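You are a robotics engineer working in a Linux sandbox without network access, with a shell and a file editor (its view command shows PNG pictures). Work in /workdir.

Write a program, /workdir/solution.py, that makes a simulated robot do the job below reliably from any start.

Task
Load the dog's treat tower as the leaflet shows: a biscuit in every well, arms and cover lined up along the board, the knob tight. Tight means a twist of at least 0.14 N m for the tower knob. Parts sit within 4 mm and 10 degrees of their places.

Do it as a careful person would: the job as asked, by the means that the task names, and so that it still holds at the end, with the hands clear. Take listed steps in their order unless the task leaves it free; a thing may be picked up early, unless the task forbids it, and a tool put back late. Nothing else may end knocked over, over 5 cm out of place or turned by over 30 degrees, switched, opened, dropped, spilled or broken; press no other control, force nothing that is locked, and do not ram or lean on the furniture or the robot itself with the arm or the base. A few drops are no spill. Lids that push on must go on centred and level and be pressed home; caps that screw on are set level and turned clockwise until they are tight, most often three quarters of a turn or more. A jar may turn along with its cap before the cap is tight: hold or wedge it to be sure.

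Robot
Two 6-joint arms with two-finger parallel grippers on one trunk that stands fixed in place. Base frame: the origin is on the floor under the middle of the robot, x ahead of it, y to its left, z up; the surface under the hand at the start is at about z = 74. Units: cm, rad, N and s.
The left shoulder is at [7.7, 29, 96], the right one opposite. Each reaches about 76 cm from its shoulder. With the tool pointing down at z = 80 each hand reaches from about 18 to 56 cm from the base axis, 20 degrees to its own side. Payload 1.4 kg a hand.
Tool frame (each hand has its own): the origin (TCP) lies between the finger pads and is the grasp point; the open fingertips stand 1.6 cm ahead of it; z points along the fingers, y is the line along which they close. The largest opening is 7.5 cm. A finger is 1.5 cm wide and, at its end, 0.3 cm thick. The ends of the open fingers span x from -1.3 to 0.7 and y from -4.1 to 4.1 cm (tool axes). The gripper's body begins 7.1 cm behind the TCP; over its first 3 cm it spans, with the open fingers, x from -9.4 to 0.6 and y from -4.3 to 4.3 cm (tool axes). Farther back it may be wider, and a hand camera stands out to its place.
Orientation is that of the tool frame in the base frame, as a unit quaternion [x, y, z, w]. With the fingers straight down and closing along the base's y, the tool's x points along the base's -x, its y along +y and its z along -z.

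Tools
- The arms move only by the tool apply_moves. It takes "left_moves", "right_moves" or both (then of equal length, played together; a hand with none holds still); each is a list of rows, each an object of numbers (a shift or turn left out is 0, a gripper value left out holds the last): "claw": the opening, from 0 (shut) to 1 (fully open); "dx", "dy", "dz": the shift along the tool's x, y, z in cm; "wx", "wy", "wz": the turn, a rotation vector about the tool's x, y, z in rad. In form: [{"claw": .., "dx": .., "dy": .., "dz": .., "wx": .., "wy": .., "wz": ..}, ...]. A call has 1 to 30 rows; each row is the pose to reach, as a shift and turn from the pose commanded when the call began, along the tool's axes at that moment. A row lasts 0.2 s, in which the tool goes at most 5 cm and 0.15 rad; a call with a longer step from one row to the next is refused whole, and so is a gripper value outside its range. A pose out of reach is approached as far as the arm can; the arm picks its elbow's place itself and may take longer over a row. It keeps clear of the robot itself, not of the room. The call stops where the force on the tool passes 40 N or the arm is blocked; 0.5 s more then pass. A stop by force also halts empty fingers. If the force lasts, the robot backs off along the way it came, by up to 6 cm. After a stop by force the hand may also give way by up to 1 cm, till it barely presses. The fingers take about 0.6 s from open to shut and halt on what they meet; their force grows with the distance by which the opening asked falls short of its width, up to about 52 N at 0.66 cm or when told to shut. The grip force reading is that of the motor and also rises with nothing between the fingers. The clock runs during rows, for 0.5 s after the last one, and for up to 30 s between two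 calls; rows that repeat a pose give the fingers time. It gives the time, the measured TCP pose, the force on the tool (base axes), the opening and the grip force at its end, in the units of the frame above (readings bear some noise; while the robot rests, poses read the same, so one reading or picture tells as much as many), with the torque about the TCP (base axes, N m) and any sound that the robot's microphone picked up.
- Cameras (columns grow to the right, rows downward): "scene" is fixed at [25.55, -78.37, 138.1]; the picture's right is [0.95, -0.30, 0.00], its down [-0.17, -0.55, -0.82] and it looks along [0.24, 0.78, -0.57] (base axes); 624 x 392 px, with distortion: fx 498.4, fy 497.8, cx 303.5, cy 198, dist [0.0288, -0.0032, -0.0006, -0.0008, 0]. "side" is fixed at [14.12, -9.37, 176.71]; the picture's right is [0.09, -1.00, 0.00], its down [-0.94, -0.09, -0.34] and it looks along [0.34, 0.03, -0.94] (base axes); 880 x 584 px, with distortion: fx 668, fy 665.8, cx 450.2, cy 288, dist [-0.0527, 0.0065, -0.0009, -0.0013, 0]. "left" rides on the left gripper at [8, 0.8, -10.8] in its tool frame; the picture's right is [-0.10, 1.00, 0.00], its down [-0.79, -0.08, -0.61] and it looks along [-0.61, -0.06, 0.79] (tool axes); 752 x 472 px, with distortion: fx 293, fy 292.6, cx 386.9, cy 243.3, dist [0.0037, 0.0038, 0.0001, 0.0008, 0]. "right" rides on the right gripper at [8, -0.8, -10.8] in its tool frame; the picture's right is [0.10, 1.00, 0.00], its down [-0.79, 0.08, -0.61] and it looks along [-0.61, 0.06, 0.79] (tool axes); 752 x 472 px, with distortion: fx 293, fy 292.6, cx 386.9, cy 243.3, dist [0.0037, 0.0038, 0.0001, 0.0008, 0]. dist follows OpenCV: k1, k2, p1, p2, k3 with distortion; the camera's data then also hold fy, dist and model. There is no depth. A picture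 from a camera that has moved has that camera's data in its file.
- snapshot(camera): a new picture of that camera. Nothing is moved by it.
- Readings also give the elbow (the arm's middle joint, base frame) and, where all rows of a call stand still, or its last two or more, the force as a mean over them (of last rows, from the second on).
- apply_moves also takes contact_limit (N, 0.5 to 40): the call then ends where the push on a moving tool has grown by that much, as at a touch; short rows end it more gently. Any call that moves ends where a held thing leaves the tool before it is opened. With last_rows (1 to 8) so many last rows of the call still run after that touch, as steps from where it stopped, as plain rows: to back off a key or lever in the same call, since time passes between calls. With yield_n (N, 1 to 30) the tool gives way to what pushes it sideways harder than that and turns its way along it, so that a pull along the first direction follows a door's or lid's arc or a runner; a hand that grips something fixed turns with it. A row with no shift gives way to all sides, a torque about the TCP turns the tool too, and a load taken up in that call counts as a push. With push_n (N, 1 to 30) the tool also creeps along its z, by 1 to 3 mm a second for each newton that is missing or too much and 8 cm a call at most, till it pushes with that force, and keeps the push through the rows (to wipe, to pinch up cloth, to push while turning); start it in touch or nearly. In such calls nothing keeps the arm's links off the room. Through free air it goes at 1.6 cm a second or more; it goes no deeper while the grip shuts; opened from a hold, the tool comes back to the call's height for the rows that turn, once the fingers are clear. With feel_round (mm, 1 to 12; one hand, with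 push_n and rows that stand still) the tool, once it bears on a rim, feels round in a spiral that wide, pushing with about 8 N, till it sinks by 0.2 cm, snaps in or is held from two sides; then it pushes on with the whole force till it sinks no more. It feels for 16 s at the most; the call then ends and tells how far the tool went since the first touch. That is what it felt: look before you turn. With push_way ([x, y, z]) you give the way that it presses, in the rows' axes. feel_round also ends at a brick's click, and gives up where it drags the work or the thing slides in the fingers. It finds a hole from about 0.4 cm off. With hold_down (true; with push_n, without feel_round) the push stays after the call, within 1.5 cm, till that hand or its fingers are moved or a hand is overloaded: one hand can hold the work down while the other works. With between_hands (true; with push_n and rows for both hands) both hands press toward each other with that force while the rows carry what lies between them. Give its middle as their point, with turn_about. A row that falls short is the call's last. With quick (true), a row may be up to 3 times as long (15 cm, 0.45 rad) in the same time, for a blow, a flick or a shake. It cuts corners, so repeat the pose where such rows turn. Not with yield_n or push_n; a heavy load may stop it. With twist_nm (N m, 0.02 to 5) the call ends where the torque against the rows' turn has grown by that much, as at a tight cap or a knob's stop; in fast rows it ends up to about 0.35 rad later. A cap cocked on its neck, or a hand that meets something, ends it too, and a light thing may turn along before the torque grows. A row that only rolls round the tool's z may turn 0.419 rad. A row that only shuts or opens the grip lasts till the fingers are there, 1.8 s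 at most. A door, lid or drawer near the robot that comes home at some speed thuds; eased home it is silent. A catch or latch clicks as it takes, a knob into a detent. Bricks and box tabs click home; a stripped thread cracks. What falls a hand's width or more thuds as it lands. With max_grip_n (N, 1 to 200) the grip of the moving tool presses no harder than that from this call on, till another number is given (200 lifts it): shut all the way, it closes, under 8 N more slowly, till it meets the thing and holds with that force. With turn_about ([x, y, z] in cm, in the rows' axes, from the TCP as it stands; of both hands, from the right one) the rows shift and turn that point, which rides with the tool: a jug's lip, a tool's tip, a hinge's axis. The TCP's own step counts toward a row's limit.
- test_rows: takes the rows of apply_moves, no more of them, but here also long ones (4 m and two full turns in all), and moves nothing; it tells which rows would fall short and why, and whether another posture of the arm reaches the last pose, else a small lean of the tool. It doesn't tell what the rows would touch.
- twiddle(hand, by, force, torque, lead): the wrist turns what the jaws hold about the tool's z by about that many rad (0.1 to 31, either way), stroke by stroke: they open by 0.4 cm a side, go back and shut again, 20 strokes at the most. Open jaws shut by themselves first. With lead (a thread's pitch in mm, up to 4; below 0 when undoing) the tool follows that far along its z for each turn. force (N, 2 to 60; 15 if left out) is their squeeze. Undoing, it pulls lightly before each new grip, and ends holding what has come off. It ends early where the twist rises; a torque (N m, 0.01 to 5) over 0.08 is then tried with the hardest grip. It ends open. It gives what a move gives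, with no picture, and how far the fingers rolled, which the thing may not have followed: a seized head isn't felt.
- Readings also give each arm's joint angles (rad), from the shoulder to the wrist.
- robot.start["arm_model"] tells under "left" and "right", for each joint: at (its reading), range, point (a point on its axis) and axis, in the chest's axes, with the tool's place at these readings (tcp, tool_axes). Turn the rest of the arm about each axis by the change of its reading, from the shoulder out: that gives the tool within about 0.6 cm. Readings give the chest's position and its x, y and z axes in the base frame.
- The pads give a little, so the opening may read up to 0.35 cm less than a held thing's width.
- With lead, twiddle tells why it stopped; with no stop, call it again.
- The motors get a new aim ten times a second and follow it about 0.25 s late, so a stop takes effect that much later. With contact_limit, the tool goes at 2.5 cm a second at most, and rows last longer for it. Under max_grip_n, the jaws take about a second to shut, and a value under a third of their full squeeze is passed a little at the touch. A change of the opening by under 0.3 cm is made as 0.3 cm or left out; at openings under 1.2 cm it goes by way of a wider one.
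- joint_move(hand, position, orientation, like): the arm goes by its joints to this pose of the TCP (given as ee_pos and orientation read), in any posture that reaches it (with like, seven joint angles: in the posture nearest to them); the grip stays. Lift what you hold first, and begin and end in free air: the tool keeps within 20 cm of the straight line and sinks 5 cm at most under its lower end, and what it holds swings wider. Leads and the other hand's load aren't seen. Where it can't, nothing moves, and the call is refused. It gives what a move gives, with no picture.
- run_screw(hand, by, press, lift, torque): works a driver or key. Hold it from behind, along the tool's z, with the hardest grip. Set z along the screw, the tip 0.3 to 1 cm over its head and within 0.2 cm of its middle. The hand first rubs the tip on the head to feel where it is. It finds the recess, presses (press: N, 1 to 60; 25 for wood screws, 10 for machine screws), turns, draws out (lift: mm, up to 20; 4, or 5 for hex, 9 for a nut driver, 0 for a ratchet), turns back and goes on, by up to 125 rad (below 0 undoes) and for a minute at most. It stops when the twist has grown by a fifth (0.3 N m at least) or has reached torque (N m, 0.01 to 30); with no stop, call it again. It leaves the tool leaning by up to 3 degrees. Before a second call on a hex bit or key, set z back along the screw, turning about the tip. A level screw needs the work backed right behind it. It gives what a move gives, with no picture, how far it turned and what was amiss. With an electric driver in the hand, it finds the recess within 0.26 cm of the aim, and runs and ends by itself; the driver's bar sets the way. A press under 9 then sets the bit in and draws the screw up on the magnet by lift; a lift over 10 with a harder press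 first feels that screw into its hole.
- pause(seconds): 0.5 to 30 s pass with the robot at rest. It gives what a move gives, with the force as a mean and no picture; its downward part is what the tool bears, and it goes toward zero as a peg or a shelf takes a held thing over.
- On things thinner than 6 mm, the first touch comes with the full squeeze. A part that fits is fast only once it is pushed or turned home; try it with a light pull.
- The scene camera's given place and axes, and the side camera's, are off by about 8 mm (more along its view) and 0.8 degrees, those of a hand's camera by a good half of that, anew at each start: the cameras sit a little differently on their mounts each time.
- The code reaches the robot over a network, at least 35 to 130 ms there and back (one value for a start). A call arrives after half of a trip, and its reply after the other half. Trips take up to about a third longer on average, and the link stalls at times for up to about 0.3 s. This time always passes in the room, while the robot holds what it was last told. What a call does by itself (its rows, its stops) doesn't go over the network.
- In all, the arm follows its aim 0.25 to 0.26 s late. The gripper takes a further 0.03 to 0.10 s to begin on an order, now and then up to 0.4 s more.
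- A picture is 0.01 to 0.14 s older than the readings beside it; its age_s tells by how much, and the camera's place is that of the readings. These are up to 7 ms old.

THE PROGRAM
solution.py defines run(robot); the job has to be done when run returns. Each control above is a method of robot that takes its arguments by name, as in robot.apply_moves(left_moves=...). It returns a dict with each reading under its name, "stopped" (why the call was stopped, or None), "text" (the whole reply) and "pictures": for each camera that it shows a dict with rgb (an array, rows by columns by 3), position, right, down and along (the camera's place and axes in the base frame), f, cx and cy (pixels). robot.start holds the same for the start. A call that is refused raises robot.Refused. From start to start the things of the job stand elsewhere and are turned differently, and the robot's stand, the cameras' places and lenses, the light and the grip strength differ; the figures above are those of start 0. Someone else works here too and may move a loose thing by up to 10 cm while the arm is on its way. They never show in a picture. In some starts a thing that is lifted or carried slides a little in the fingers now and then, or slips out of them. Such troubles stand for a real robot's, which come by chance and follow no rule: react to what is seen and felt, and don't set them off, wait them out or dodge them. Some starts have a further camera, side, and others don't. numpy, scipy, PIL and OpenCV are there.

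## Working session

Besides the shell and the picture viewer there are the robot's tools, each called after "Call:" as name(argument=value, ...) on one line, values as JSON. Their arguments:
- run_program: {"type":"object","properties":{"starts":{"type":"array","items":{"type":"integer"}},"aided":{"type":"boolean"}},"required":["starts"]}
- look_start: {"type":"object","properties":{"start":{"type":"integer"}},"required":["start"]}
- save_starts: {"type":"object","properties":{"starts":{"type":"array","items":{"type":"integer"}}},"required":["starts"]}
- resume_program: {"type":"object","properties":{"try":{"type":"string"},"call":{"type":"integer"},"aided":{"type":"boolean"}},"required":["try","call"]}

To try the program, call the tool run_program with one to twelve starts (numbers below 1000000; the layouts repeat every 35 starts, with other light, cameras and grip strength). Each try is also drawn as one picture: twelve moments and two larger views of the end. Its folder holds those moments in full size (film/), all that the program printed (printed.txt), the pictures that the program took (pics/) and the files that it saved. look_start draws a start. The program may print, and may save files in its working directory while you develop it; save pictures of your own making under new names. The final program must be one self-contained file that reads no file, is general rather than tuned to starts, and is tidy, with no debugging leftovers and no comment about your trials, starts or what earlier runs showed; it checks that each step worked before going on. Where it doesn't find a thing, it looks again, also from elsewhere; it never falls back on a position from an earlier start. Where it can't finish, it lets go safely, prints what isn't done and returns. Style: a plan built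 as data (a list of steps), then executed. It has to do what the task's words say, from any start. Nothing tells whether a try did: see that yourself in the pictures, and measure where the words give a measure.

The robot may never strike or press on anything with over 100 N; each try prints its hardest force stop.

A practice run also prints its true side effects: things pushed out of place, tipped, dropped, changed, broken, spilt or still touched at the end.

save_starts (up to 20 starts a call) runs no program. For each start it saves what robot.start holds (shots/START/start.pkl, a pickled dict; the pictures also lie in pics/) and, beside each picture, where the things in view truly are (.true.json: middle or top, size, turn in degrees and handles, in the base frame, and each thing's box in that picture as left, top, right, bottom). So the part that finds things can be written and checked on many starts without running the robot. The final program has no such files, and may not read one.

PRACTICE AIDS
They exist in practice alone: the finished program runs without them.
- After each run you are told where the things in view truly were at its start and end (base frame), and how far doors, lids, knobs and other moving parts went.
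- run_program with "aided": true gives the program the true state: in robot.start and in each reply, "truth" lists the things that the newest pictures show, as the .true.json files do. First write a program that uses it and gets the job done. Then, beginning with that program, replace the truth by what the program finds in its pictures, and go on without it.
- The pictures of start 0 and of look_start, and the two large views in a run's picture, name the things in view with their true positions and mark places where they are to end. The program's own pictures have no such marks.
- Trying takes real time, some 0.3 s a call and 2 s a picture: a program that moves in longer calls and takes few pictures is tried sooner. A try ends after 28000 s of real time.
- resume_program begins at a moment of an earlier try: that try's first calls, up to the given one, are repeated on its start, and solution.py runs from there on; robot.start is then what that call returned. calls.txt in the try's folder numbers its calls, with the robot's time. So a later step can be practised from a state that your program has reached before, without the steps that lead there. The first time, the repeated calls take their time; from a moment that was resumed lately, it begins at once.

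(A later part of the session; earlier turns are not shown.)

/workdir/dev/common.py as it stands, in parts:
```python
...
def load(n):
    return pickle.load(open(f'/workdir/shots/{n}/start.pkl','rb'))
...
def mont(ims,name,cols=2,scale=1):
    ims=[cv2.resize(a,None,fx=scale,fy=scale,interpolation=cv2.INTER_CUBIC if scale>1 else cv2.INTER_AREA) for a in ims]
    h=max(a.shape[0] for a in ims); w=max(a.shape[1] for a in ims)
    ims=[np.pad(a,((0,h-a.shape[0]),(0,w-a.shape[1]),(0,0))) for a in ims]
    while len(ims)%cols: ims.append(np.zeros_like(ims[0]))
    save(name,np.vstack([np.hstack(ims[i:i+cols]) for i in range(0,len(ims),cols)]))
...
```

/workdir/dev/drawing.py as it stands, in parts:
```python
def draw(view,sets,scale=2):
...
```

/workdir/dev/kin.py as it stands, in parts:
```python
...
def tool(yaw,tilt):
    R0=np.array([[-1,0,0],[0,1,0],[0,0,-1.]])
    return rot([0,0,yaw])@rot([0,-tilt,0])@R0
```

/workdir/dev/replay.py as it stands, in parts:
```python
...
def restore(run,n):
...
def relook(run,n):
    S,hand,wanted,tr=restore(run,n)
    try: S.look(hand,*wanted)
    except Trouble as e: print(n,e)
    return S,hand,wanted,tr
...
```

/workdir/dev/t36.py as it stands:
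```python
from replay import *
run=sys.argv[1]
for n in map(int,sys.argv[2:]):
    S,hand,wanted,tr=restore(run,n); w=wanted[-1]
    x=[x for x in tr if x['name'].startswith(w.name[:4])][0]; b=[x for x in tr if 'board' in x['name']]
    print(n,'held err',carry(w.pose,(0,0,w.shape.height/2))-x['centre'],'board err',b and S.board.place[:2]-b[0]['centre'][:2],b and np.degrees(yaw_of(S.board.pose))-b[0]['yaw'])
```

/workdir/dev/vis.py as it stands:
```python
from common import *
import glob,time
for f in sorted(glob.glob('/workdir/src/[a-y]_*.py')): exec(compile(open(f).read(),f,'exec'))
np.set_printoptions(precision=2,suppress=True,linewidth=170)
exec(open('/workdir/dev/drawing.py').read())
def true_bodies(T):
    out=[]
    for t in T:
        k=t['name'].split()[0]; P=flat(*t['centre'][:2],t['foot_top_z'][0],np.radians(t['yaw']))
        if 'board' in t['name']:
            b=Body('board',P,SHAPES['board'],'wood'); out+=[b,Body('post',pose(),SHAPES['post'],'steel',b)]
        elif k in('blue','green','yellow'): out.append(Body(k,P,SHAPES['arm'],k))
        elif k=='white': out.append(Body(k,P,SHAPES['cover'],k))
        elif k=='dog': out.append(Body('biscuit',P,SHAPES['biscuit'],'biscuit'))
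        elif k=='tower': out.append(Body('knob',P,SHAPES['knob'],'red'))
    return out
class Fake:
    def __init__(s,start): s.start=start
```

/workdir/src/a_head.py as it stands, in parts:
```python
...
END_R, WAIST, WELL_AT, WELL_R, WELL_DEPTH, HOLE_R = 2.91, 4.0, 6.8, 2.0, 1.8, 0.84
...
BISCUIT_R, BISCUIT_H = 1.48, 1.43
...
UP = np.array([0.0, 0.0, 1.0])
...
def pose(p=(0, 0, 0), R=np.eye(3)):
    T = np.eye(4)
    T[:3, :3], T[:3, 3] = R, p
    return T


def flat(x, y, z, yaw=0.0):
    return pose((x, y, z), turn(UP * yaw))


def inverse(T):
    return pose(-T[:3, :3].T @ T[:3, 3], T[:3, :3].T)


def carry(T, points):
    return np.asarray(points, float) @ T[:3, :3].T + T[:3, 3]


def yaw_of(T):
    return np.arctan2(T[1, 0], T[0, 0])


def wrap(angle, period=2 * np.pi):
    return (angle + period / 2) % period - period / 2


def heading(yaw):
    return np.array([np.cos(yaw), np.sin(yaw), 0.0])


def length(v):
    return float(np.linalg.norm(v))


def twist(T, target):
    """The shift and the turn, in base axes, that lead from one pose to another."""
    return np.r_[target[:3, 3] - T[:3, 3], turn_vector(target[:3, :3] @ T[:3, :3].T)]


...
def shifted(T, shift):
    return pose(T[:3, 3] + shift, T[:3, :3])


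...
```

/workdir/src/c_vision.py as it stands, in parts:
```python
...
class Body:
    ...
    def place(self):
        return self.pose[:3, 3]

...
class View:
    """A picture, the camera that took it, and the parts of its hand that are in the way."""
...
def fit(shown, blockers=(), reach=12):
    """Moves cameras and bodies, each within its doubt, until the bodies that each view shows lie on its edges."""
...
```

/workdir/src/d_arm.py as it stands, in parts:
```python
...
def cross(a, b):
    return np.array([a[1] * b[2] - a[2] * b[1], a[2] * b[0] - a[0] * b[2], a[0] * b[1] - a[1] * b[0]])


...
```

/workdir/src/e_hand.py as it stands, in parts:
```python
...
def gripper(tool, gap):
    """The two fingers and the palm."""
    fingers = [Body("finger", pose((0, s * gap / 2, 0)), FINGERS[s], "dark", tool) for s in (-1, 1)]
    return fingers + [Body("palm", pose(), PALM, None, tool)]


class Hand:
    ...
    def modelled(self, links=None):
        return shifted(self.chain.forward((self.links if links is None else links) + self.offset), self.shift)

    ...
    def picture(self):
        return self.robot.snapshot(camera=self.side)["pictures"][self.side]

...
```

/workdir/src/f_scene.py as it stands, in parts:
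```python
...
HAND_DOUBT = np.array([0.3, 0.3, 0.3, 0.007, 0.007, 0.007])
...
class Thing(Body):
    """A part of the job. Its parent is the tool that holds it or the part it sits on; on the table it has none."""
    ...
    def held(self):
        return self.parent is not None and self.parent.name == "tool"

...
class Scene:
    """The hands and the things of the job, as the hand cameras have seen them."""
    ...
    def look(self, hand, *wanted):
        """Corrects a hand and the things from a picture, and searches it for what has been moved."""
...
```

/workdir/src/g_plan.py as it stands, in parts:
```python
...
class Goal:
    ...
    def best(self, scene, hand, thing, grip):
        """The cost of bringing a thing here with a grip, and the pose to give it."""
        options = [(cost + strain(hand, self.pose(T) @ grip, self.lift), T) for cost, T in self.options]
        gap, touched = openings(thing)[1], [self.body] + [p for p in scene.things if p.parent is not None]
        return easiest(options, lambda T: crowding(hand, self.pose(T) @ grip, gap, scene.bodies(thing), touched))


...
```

```bash
cd /workdir/dev && python3 t36.py 037_start15 56 57 58; sed -n 2p ../runs/037_start15/log.txt; grep -h offsets ../runs/037*/log.txt; python3 replay.py 037_start8 12 13 17 19
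```

```text
56 held err [1.54 0.22 0.67] board err [-0.04  0.19] -0.4597230498575584
57 held err [1.36 0.07 1.15] board err [0.15 0.06] -180.4429678551775
58 held err [1.2  0.19 0.54] board err [0.05 0.08] -0.6774404874363285
  25    35  offsets [-0.2  0.   0.2 -0.1 -0.7  1.4] [-0.6  0.   0.2  3.6  1.  -4.3] known 12
 126   217  offsets [ 0.1  0.2  0.7  0.9  2.  -1.2] [ -0.4  -0.1  -0.2  41.3 -27.8 -96.8] known 1
  25    35  offsets [-0.2  0.   0.2  0.  -1.2  1.7] [-0.2 -0.   0.1 -0.3 -1.7  1.4] known 12
  25    35  offsets [-0.2  0.   0.2 -0.1 -0.7  1.4] [-0.6  0.   0.2  3.6  1.  -4.3] known 12
  25    35  offsets [-0.3 -0.1  0.   0.9 -2.9 -0. ] [-0.3  0.   0.1 -0.2 -0.2 -3.1] known 12
  25    34  offsets [-0.3 -0.   0.1  2.3 -1.3 -4.1] [-0.2  0.   0.1 -2.1 -0.1  1.1] known 12
  25    34  offsets [-0.3 -0.   0.1  2.2  0.2 -1.9] [-0.3 -0.1  0.1  0.4 -0.6 -0.1] known 12
  25    36  offsets [-0.1  0.   0.1 -0.2  0.   2.9] [ 0.1 -0.   0.2  0.4  2.  -0.3] known 12
  25    36  offsets [-0.2  0.1  0.2 -1.5  0.4 -1.1] [-0.6 -0.   0.1  1.3  1.5 -4.8] known 12
12 board 0.84/192 blue arm 0.65/91
13 biscuit 0.89/29
17 board 0.61/247 biscuit 0.44/26
19 board 0.72/266 biscuit 0.59/18
```

```bash
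cd /workdir/dev && python3 replay.py 037_start8 16 20 037_start15:56 037_start15:55
```

```text
16 board 0.63/242 biscuit 0.42/24
20 board 0.54/246 biscuit 0.47/26
56 the board isn't where it was
56 board 0.10/91 green arm 0.49/128
55 green arm 0.38/143
```

View /workdir/dev/a.png

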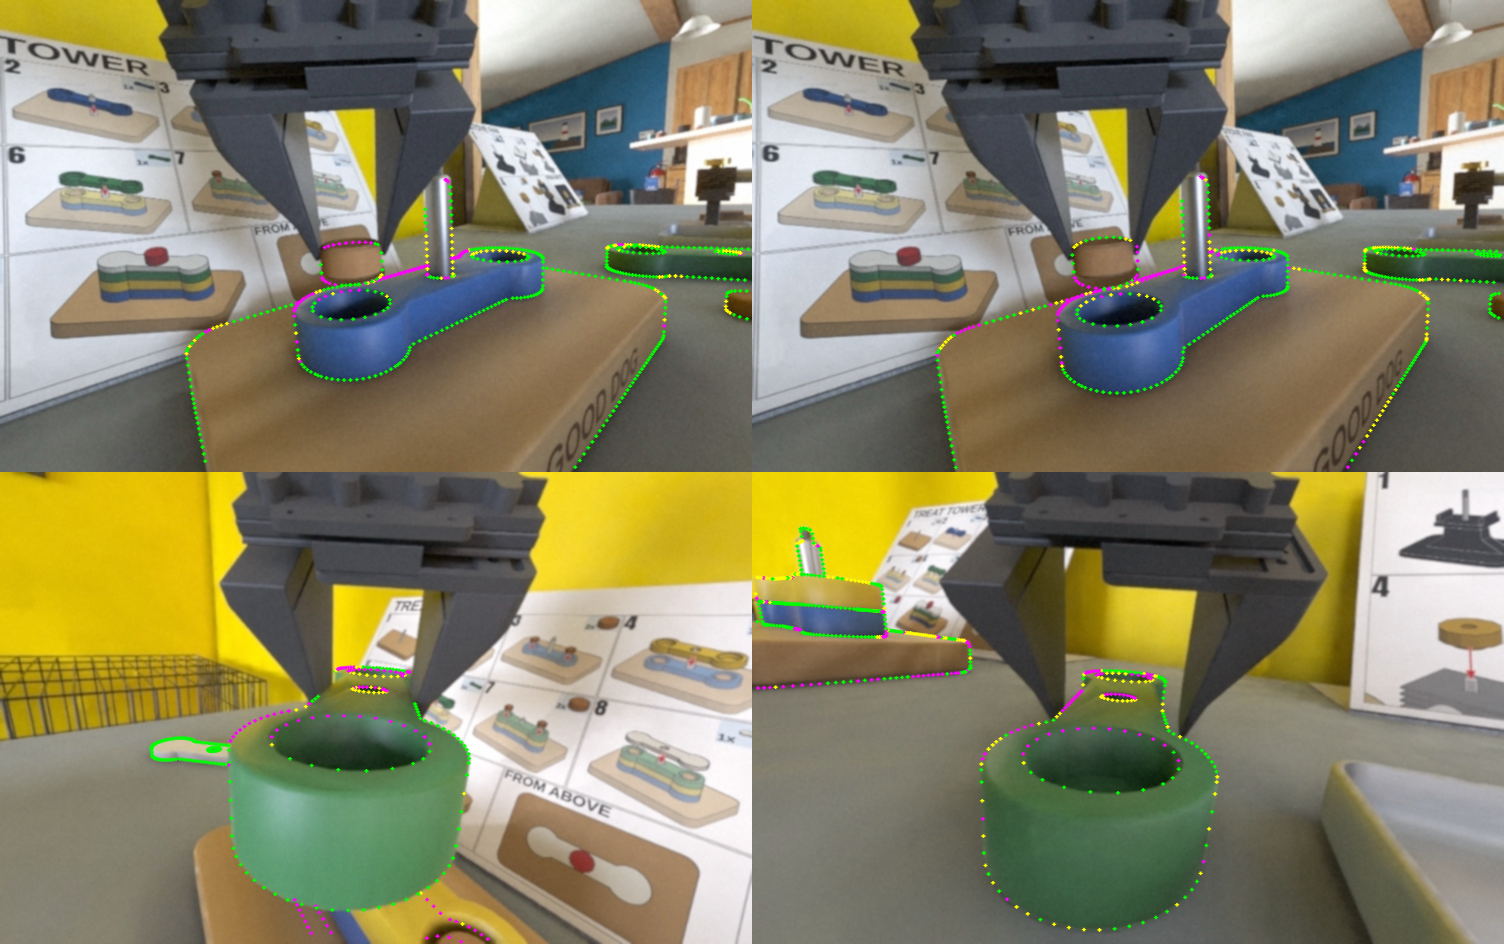

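```bash
cd /workdir/dev && cat > t37.py <<'E'
from replay import *
import glob
KEY={'board': 'treat', 'blue arm': 'blue', 'yellow arm': 'yellow', 'green arm': 'green', 'cover': 'white', 'knob': 'tower', 'biscuit': 'dog'}
for run in sys.argv[1:]:
    out=[]
    for f in sorted(glob.glob(f'/workdir/runs/{run}/looks/*.pkl')):
        n=int(f[-7:-4]); st,side,wanted,p,tr=pickle.load(open(f,'rb'))
        if st['hands'][side=='right']['fix'].any() or not wanted: continue
        S,hand,wanted,tr=restore(run,n); w=wanted[-1]
        if not w.held: continue
        e=carry(w.pose,(0,0,w.shape.height/2)); c=[x for x in tr if x['name'].startswith(KEY[w.name])]; b=[x for x in tr if 'board' in x['name']]
        if not c or not b: continue
        x=min(c,key=lambda x:length(x['centre']-e))
        out.append('%s%s t%.0f %s b%s'%(side[0],w.name[:2],np.degrees(np.arccos(-hand.tool.pose[2,2])),(e-x['centre']).round(1),(S.board.place[:2]-b[0]['centre'][:2]).round(1)))
    print(run,' | '.join(out[:11]))
E
python3 t37.py 037_start{2,6,27,4,15,12,8}
```

```text
037_start2 rbl t41 [ 0.2 -0.1 -0. ] b[ 0.4 -0.2] | rbi t40 [ 0.4 -0.2  0.1] b[ 0.1 -0.5] | rbi t39 [-0.1 -0.3  0.1] b[ 0.3 -0.3] | lye t53 [ 0.3 -0.6  0.7] b[ 0.2 -0.3] | rbi t40 [ 0.2 -0.2  0.1] b[ 0.1 -0.3] | rbi t40 [ 0.4 -0.3  0.2] b[ 0.6 -0.4] | rgr t30 [ 0.3 -0.   0.2] b[0.6 0.5] | rbi t40 [ 0.3 -0.1  0.2] b[ 0.9 -0.1] | rbi t40 [ 0.2 -0.3  0.1] b[ 0.6 -0.2] | rco t30 [ 0.4 -0.   0.4] b[ 0.4 -0.2] | rkn t45 [ 0.4 -0.5  0.1] b[0.5 0.1]
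037_start6 rbl t51 [0.3 0.1 0.4] b[-0.2  0.4] | lbi t40 [ 0.2 -0.   0.1] b[ 0.5 -0.1] | lbi t45 [0.4 0.  0.2] b[1.2 0. ] | lye t39 [ 0.  -0.3  0.2] b[ 0.1 -1.3] | lbi t39 [ 0.  -0.2  0.3] b[1.  0.3] | lbi t40 [ 0.2 -0.1  0.1] b[0.5 0.1] | rgr t50 [0.2 0.1 0.2] b[-0.1  0.4] | lbi t40 [ 0.1 -0.1  0.2] b[ 0.8 -0.6] | lbi t39 [ 0.1 -0.1  0.2] b[ 0.5 -0.3] | lco t36 [0.2 0.  0.1] b[ 0.1 -0.2] | rkn t51 [0.4 0.1 0.3] b[0.  0.1]
037_start27 rbl t45 [ 0.1 -0.3  0.2] b[0.5 0.2] | lbi t40 [ 0.2 -0.8  0.3] b[ 0.2 -0.6] | rbi t39 [ 0.3 -0.4  0.1] b[ 1.  -0.7] | lye t49 [ 0.3 -0.6  0.5] b[ 0.5 -0.9] | rbi t40 [ 0.2 -0.3  0. ] b[ 0.7 -0.5] | lbi t39 [ 0.4 -0.7  0.4] b[ 1.1 -1.2] | rgr t45 [ 0.2 -0.1  0. ] b[ 0.3 -0.1] | lbi t39 [ 0.2 -0.5  0.4] b[ 0.4 -0.5] | rbi t40 [ 0.2 -0.5  0. ] b[ 0.2 -0.4] | lco t47 [ 0.1 -0.6  0.5] b[ 0.7 -0.6] | rkn t44 [ 0.1 -0.2  0.2] b[ 0.2 -0.4]
037_start4 rbl t44 [0.1 0.4 0.2] b[0.7 0. ] | lbi t40 [ 0.2 -0.5  0.1] b[ 0.4 -0.6] | rbi t40 [0.1 0.1 0.1] b[ 0.2 -0. ] | lye t35 [ 0.3 -0.2  0.6] b[0.  0.9] | rbi t40 [0.3 0.2 0.2] b[ 0.2 -0. ] | lbi t40 [ 0.2 -0.2  0.2] b[ 0.1 -0.5] | rgr t36 [0.2 0.3 0.2] b[ 0. -0.] | lbi t40 [ 0.2 -0.1  0.1] b[ 0.2 -0.1]
037_start15 rbl t45 [1.1 0.3 0.6] b[0.8 0.3] | lbi t40 [ 0.3 -0.1  0. ] b[0.9 0.1] | rbi t41 [0.3 0.3 0.3] b[0.3 0.1] | lye t40 [ 0.3 -0.1  0.8] b[0.7 0. ] | rbi t40 [0.5 0.1 0.2] b[-0.1  0.3] | lbi t40 [ 0.2 -0.1  0.1] b[1.1 0. ] | rgr t41 [1.5 0.2 0.7] b[-0.   0.2] | rgr t41 [1.4 0.1 1.1] b[0.1 0.1] | rgr t43 [1.2 0.2 0.5] b[0.1 0.1] | rgr t42 [1.3 0.2 0.7] b[0.  0.2] | rgr t43 [1.5 0.1 0.7] b[0.3 0.3]
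037_start12 rbl t45 [-0.2  0.2  0.4] b[0.5 0.8]
037_start8 rbl t47 [ 0.3 -0.4  0.3] b[0.8 0.1] | lbi t46 [ 0.5 -0.7  0.3] b[ 0.6 -0.7] | lbi t39 [-0.7 -0.2  0.3] b[ 0.4 -0.4]
```

```bash
cd /workdir/dev && sed -n 3,14p ../runs/037_start15/log.txt | cut -c1-200; cat > t38.py <<'E'
from replay import *
run=sys.argv[1]; ims=[]
for n in map(int,sys.argv[2:]):
    S,hand,wanted,tr=restore(run,n)
    B=true_bodies(tr); view=View(hand.picture(),hand.camera,gripper(hand.tool,hand.gap))
    T0=hand.tool.local; best=None
    for dx in (-1.2,0,1.2):
      for dz in (-0.6,0):
        hand.tool.local=shifted(T0,(dx,0,dz)); hand.tool.doubt=HAND_DOUBT*3
        E=fit({view:B},reach=17); sc=sum(b.support*b.seen for b in B)/sum(b.seen for b in B)
        if best is None or sc>best[0]: best=(sc,hand.tool.local,E)
    hand.tool.local=best[1]
    print(n,'%.2f'%best[0],'true-model',twist(hand.modelled(),best[1])*[1,1,1,57,57,57],'fix',hand.fix*[1,1,1,57,57,57], 'q',hand.links)
    if hand.held:
        b=min(B,key=lambda b:length(b.place-hand.held.place)); print('   in hand true',carry(inverse(hand.tool.pose),b.place),'est',hand.held.local[:3,3])
    ims.append(draw(view,best[2],1)[::-1,::-1])
mont(ims,'a.png',2,1)
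E
python3 t38.py 037_start15 54 55 56 1 2 3 4 5
```

```text
  25    35 STEP thread blue arm
  25    35  take blue arm right tilt 45 [ 64.69 -18.44  74.  ]
  27    70  look 1 r d[-0.1 -0.  -0.1 -0.3 -0.1 -0. ] blue  0.66/114 0.2s
  29    73  look 2 r d[-0.1 -0.   0.2  0.4 -0.   0.1] blue  0.41/133 0.9s
  38    86   gap 3.94 53.6
  40    92  look 3 r d[-0.4 -0.1 -0.8 -0.3  0.7  0.5] board 0.91/38 blue  0.49/123 est[-0.11  0.28 16.97] true[-0.03  0.2  17.1 ] yaw -29.9/-30 tilt 0.7/1 0.2s
  48   102  look 4 r d[ 0.   0.1 -0.   0.   0.1  0. ] board 0.91/41 blue  0.49/123 est[ 0.11 -0.11 14.66] true[ 0.23 -0.17 14.8 ] yaw -30.0/-30 tilt 0.3/0 0.1s
  55   111  look 5 r d[-0.   0.   0.1  0.   0.1  0. ] board 0.89/42 blue  0.49/123 est[ 0.19 -0.09 15.53] true[ 0.21 -0.07 15.7 ] yaw -30.0/-30 tilt 0.8/1 0.2s
  62   120  look 6 r d[ 0.1 -0.   0.  -0.1  0.  -0.1] board 0.92/42 blue  0.50/123 est[-0.04 -0.22 15.44] true[-0.07 -0.21 15.6 ] yaw -30.5/-30 tilt 0.5/1 0.2s
  69   128  look 7 r d[ 0.   0.  -0.  -0.1  0.1 -0. ] board 0.91/40 blue  0.51/123 est[-0.01 -0.04 15.34] true[ 0.   0.  15.5] yaw -30.1/-30 tilt 0.1/1 0.2s
  73   137  slid in 4 calls [ 0.22 -0.03  0.46  0.12 -0.29 -0.04] [1.0, 1.4, -0.7]
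  76   141  look 8 r d[ 0.1 -0.1  0.1  0.1  0.2  0. ] board 0.82/139 blue  0.67/68 yaw -28.6/-29 0.2s
54 0.54 true-model [ 0.07 -0.05  0.06  0.52 -0.05  0.49] fix [0. 0. 0. 0. 0. 0.] q [-0.14  0.55  1.89  0.01  1.23 -0.34]
55 0.45 true-model [ 0.23 -0.03  0.1   0.28 -0.09  0.38] fix [-0.08 -0.02  0.02  0.71 -0.06  0.24] q [-0.14  0.69  1.93 -0.18  1.27 -0.31]
56 0.56 true-model [-1.51 -0.17 -0.84 -0.45  0.85  1.1 ] fix [0. 0. 0. 0. 0. 0.] q [ 0.54  0.97  0.72  0.68  1.42 -0.08]
   in hand true [ 0.57 -0.03  1.85] est [0.59 0.   1.93]
1 0.54 true-model [-0.22 -0.12 -0.05 -0.17 -0.47  0.93] fix [0. 0. 0. 0. 0. 0.] q [0.23 0.83 1.44 0.04 1.73 0.25]
2 0.38 true-model [-0.04 -0.02  0.02 -0.12 -0.06  1.1 ] fix [-0.08 -0.01 -0.12 -0.3  -0.08 -0.02] q [ 0.23  0.94  1.49 -0.13  1.72  0.26]
3 0.56 true-model [-1.12 -0.32 -0.8  -0.32  0.86  0.85] fix [0. 0. 0. 0. 0. 0.] q [ 0.5   0.92  0.84  0.56  1.26 -0.23]
   in hand true [ 0.57 -0.04  2.18] est [0.69 0.   2.25]
4 0.57 true-model [-0.95 -0.14 -0.69 -0.61  1.32  0.8 ] fix [-0.41 -0.14 -0.78 -0.34  0.75  0.45] q [ 0.5   0.92  0.95  0.45  1.26 -0.23]
   in hand true [0.59 0.02 2.17] est [ 0.62 -0.01  2.19]
5 0.57 true-model [-1.05 -0.09 -0.65 -0.43  1.08  0.79] fix [-0.39 -0.05 -0.8  -0.29  0.82  0.46] q [ 0.49  0.9   0.95  0.45  1.26 -0.23]
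   in hand true [0.69 0.02 2.24] est [ 0.62 -0.    2.19]
```

```bash
cd /workdir/dev && cat > t39.py <<'E'
from replay import *
import glob,vis
seqs=[]
for run in sys.argv[1:]:
    last=-9
    for f in sorted(glob.glob(f'/workdir/runs/{run}/looks/*.pkl')):
        n=int(f[-7:-4]); st,side,wanted,p,tr=pickle.load(open(f,'rb'))
        if wanted and wanted[-1]>=6 and st['things'][wanted[-1]][2] is not None and st['things'][wanted[-1]][2]<0:
            if n>last+1: seqs.append([])
            seqs[-1].append((run,n)); last=n
print(len(seqs))
base=Thing.leeway
Scene.reconsider=lambda *a:None
for sx in (0.5,0.1,0.04,0.0):
    Thing.leeway=lambda s: np.array([sx,0.2,0.4,0.02*(sx>0.2),0.02*(sx>0.2),0]) if s.held else base(s)
    out=[];names=[]
    for seq in seqs:
        loc=None
        for run,n in seq[:1]+seq[1:][-2:] if len(seq)<8 else seq[:3]:
            S,hand,wanted,tr=restore(run,n); k=wanted[-1]
            if loc is not None: k.local=loc
            try: S.look(hand,*wanted)
            except Trouble: pass
            loc=k.local
        b=[x for x in tr if 'board' in x['name']][0]; Bt=flat(*b['centre'][:2],74,np.radians(b['yaw'])); 
        if abs(wrap(yaw_of(Bt)-yaw_of(S.board.pose)))>1.5: Bt=Bt@flat(0,0,0,np.pi)
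        est=carry(Bt@inverse(S.board.pose)@k.pose,(0,0,BISCUIT_H/2))
        t=min((np.array(x['centre']) for x in tr if x['name'].startswith('dog')),key=lambda t:length(t-est))
        a=heading(yaw_of(hand.tool.pose)+np.pi); e=est-t
        out.append((e@a,e@np.cross(UP,a),e[2])); names.append(run[9:]+hand.side[0])
    al=np.array(out); print(sx,'mean',al.mean(0),'sd',al.std(0),'max',np.abs(al).max(0)); print('   ',' '.join('%s %.2f'%(k,v[0]) for k,v in zip(names,al)))
E
time python3 t39.py 037_start{2,6,27,4,15,8}
```

```text
28
0.5 mean [-0.1  -0.01  0.04] sd [0.32 0.07 0.08] max [1.63 0.2  0.25]
    2r -0.05 2r -0.16 2r -0.10 2r -0.06 2r -0.06 2r 0.06 6l -0.07 6l -0.15 6l -0.14 6l 0.21 6l 0.17 6l -0.18 27l -0.16 27r -0.00 27r -0.27 27l 0.05 27l -0.09 27r -0.08 4l -0.04 4r 0.02 4r -0.09 4l 0.23 4l 0.14 15l -0.22 15r -0.10 15r -0.03 15l -0.10 8l -1.63
0.1 mean [-0.01 -0.    0.01] sd [0.13 0.07 0.11] max [0.25 0.2  0.49]
    2r 0.09 2r -0.23 2r -0.13 2r -0.05 2r -0.06 2r 0.01 6l -0.05 6l 0.06 6l -0.13 6l 0.25 6l 0.13 6l -0.24 27l -0.09 27r 0.05 27r -0.15 27l 0.03 27l -0.06 27r -0.04 4l -0.02 4r -0.11 4r -0.11 4l 0.21 4l 0.14 15l -0.03 15r 0.02 15r 0.00 15l 0.04 8l 0.25
0.04 mean [ 0.03 -0.   -0.01] sd [0.13 0.07 0.11] max [0.3  0.21 0.5 ]
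    2r 0.16 2r -0.30 2r -0.11 2r 0.10 2r -0.03 2r 0.01 6l 0.00 6l 0.08 6l -0.07 6l 0.30 6l 0.10 6l -0.21 27l -0.01 27r 0.08 27r -0.09 27l 0.14 27l -0.07 27r 0.01 4l 0.08 4r -0.19 4r -0.00 4l 0.19 4l 0.17 15l 0.02 15r 0.11 15r 0.09 15l 0.08 8l 0.24
0.0 mean [ 0.04 -0.   -0.01] sd [0.14 0.07 0.11] max [0.32 0.2  0.49]
    2r 0.18 2r -0.32 2r -0.10 2r 0.14 2r -0.02 2r 0.01 6l 0.01 6l 0.09 6l -0.05 6l 0.32 6l 0.09 6l -0.19 27l 0.02 27r 0.09 27r -0.07 27l 0.17 27l -0.08 27r 0.03 4l 0.13 4r -0.21 4r 0.04 4l 0.18 4l 0.18 15l 0.04 15r 0.13 15r 0.11 15l 0.09 8l 0.24
real	0m57.467s
user	1m30.966s
sys	0m0.228s
```

```bash
cd /workdir/dev && cat > t40.py <<'E'
from replay import *
import glob,vis
# biscuit: true offset from the well's middle before release and after it, along / across the hand's heading
rows=[]
for run in sys.argv[1:]:
    prev=None
    for f in sorted(glob.glob(f'/workdir/runs/{run}/looks/*.pkl')):
        n=int(f[-7:-4]); st,side,wanted,p,tr=pickle.load(open(f,'rb'))
        if not(wanted and wanted[-1]>=6): prev=None; continue
        par=st['things'][wanted[-1]][2]
        if par is not None and par<0: prev=n; continue
        if par is None or prev is None: prev=None; continue
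        S,hand,w,tr=relook(run,n); S0,h0,w0,tr0=relook(run,prev); prev=None; k=w[-1]; arm=k.parent
        a=heading(yaw_of(h0.tool.pose)+np.pi); ax=np.array([a,np.cross(UP,a)])
        def off(tr):
            A=[x for x in tr if x['name'].startswith(arm.name[:4])]; b=[x for x in tr if 'board' in x['name']]
            if not A: return np.full(2,np.nan)
            A=A[0]; t=min((np.array(x['centre']) for x in tr if x['name'].startswith('dog')),key=lambda t:length((t-k.place)*(1,1,0.2))+abs(t[2]-k.place[2]-1.5)*0.3)
            c=min((np.array(A['centre'])+s*WELL_AT*heading(np.radians(A['yaw'])) for s in(1,-1)),key=lambda c:length(c-t))
            return ax@(t-c)
        wc=carry(arm.pose,(np.sign(k.local[0,3])*WELL_AT,0,0)); a0=S0.parts[arm.name]; wc0=carry(a0.pose,(np.sign(k.local[0,3])*WELL_AT,0,0))
        r=np.r_[ax@(w0[-1].place-wc0),off(tr0),off(tr),ax@(k.place-wc)]; rows.append(r)
        print(run[9:],hand.side[0],arm.name[:2],'far' if (wc-arm.place)@a>0 else 'near','est',r[:2],'true',r[2:4],'landed',r[4:6],'%.2f'%length(r[4:6]),'seen',r[6:])
R=np.array(rows); print('est err',np.nanmean(R[:,:2]-R[:,2:4],0),np.nanstd(R[:,:2]-R[:,2:4],0),'drop',np.nanmean(R[:,4:6]-R[:,2:4],0),np.nanstd(R[:,4:6]-R[:,2:4],0),'seen err',np.nanmean(R[:,6:]-R[:,4:6],0),np.nanstd(R[:,6:]-R[:,4:6],0))
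E
time python3 t40.py 037_start{2,6,27,4,15}
```

```text
2 r bl near est [ 0.09 -0.02] true [ 0.09 -0.07] landed [ 0.09 -0.07] 0.11 seen [ 0.05 -0.02]
2 r bl near est [-0.04  0.07] true [0.03 0.1 ] landed [0.03 0.1 ] 0.10 seen [0.07 0.09]
2 r ye far est [0.1  0.03] true [0.02 0.01] landed [-0.04 -0.12] 0.13 seen [0.05 0.01]
2 r ye near est [0.06 0.09] true [0.08 0.02] landed [0.08 0.02] 0.08 seen [0.16 0.06]
2 r gr near est [-0.1  -0.05] true [-0.06 -0.  ] landed [0.04 0.02] 0.05 seen [ 0.07 -0.02]
2 r gr far est [ 0.14 -0.01] true [0.05 0.03] landed [0.05 0.03] 0.06 seen [0.06 0.07]
6 l bl near est [-0.06  0.04] true [-0.01 -0.01] landed [-0.01 -0.01] 0.02 seen [-0.04  0.07]
6 l bl far est [-0.12  0.07] true [-0.   0.1] landed [-0.   0.1] 0.10 seen [-0.07  0.09]
6 l ye far est [-0.11 -0.01] true [-0.06 -0.13] landed [-0.04  0.09] 0.10 seen [-0.02  0.23]
6 l ye near est [ 0.14 -0.01] true [ 0.07 -0.08] landed [ 0.07 -0.08] 0.10 seen [0.05 0.01]
6 l gr near est [-0.01 -0.08] true [-0.09 -0.16] landed [-0.04 -0.07] 0.08 seen [ 0.07 -0.15]
6 l gr far est [-0.02  0.03] true [-0.02 -0.01] landed [ 0.11 -0.07] 0.13 seen [ 0.03 -0.01]
27 l bl near est [-0.05  0.01] true [ 0.08 -0.09] landed [ 0.08 -0.09] 0.12 seen [ 0.08 -0.03]
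27 r bl near est [0.1 0. ] true [ 0.14 -0.01] landed [ 0.14 -0.01] 0.14 seen [0.1  0.01]
27 r ye far est [ 0.04 -0.01] true [ 0.18 -0.01] landed [ 0.18 -0.01] 0.18 seen [0.14 0.  ]
27 l ye near est [ 0.09 -0.05] true [ 0.05 -0.03] landed [ 0.05 -0.03] 0.06 seen [ 0.05 -0.05]
27 l gr near est [-0.12 -0.1 ] true [-0.05 -0.14] landed [-0.05 -0.14] 0.15 seen [ 0.02 -0.07]
27 r gr far est [-0.06 -0.02] true [-0.07 -0.05] landed [-0.07 -0.05] 0.08 seen [-0.01 -0.01]
4 l bl near est [-0.04 -0.11] true [-0.13 -0.16] landed [-0.13 -0.16] 0.21 seen [-0.06 -0.08]
4 r bl near est [ 0.12 -0.09] true [ 0.08 -0.1 ] landed [ 0.08 -0.1 ] 0.13 seen [-0.   -0.08]
4 r ye far est [ 0.07 -0.01] true [ 0.01 -0.1 ] landed [ 0.01 -0.1 ] 0.10 seen [0.01 0.01]
4 l ye near est [0.04 0.  ] true [-0.1   0.04] landed [-0.1   0.04] 0.10 seen [-0.05  0.02]
15 l bl near est [-0.09  0.04] true [-0.08 -0.01] landed [-0.08 -0.01] 0.08 seen [-0.04  0.04]
15 r bl far est [-0.07 -0.01] true [-0.06  0.02] landed [-0.06  0.02] 0.06 seen [0.09 0.  ]
15 r ye near est [0.01 0.05] true [0.06 0.02] landed [0.06 0.02] 0.07 seen [0.01 0.03]
15 l ye near est [ 0.04 -0.06] true [ 0.07 -0.11] landed [ 0.07 -0.11] 0.13 seen [ 0.13 -0.08]
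est err [-0.01  0.03] [0.07 0.05] drop [0.01 0.01] [0.03 0.05] seen err [0.02 0.04] [0.06 0.05]
real	0m11.742s
user	0m18.344s
sys	0m0.156s
```

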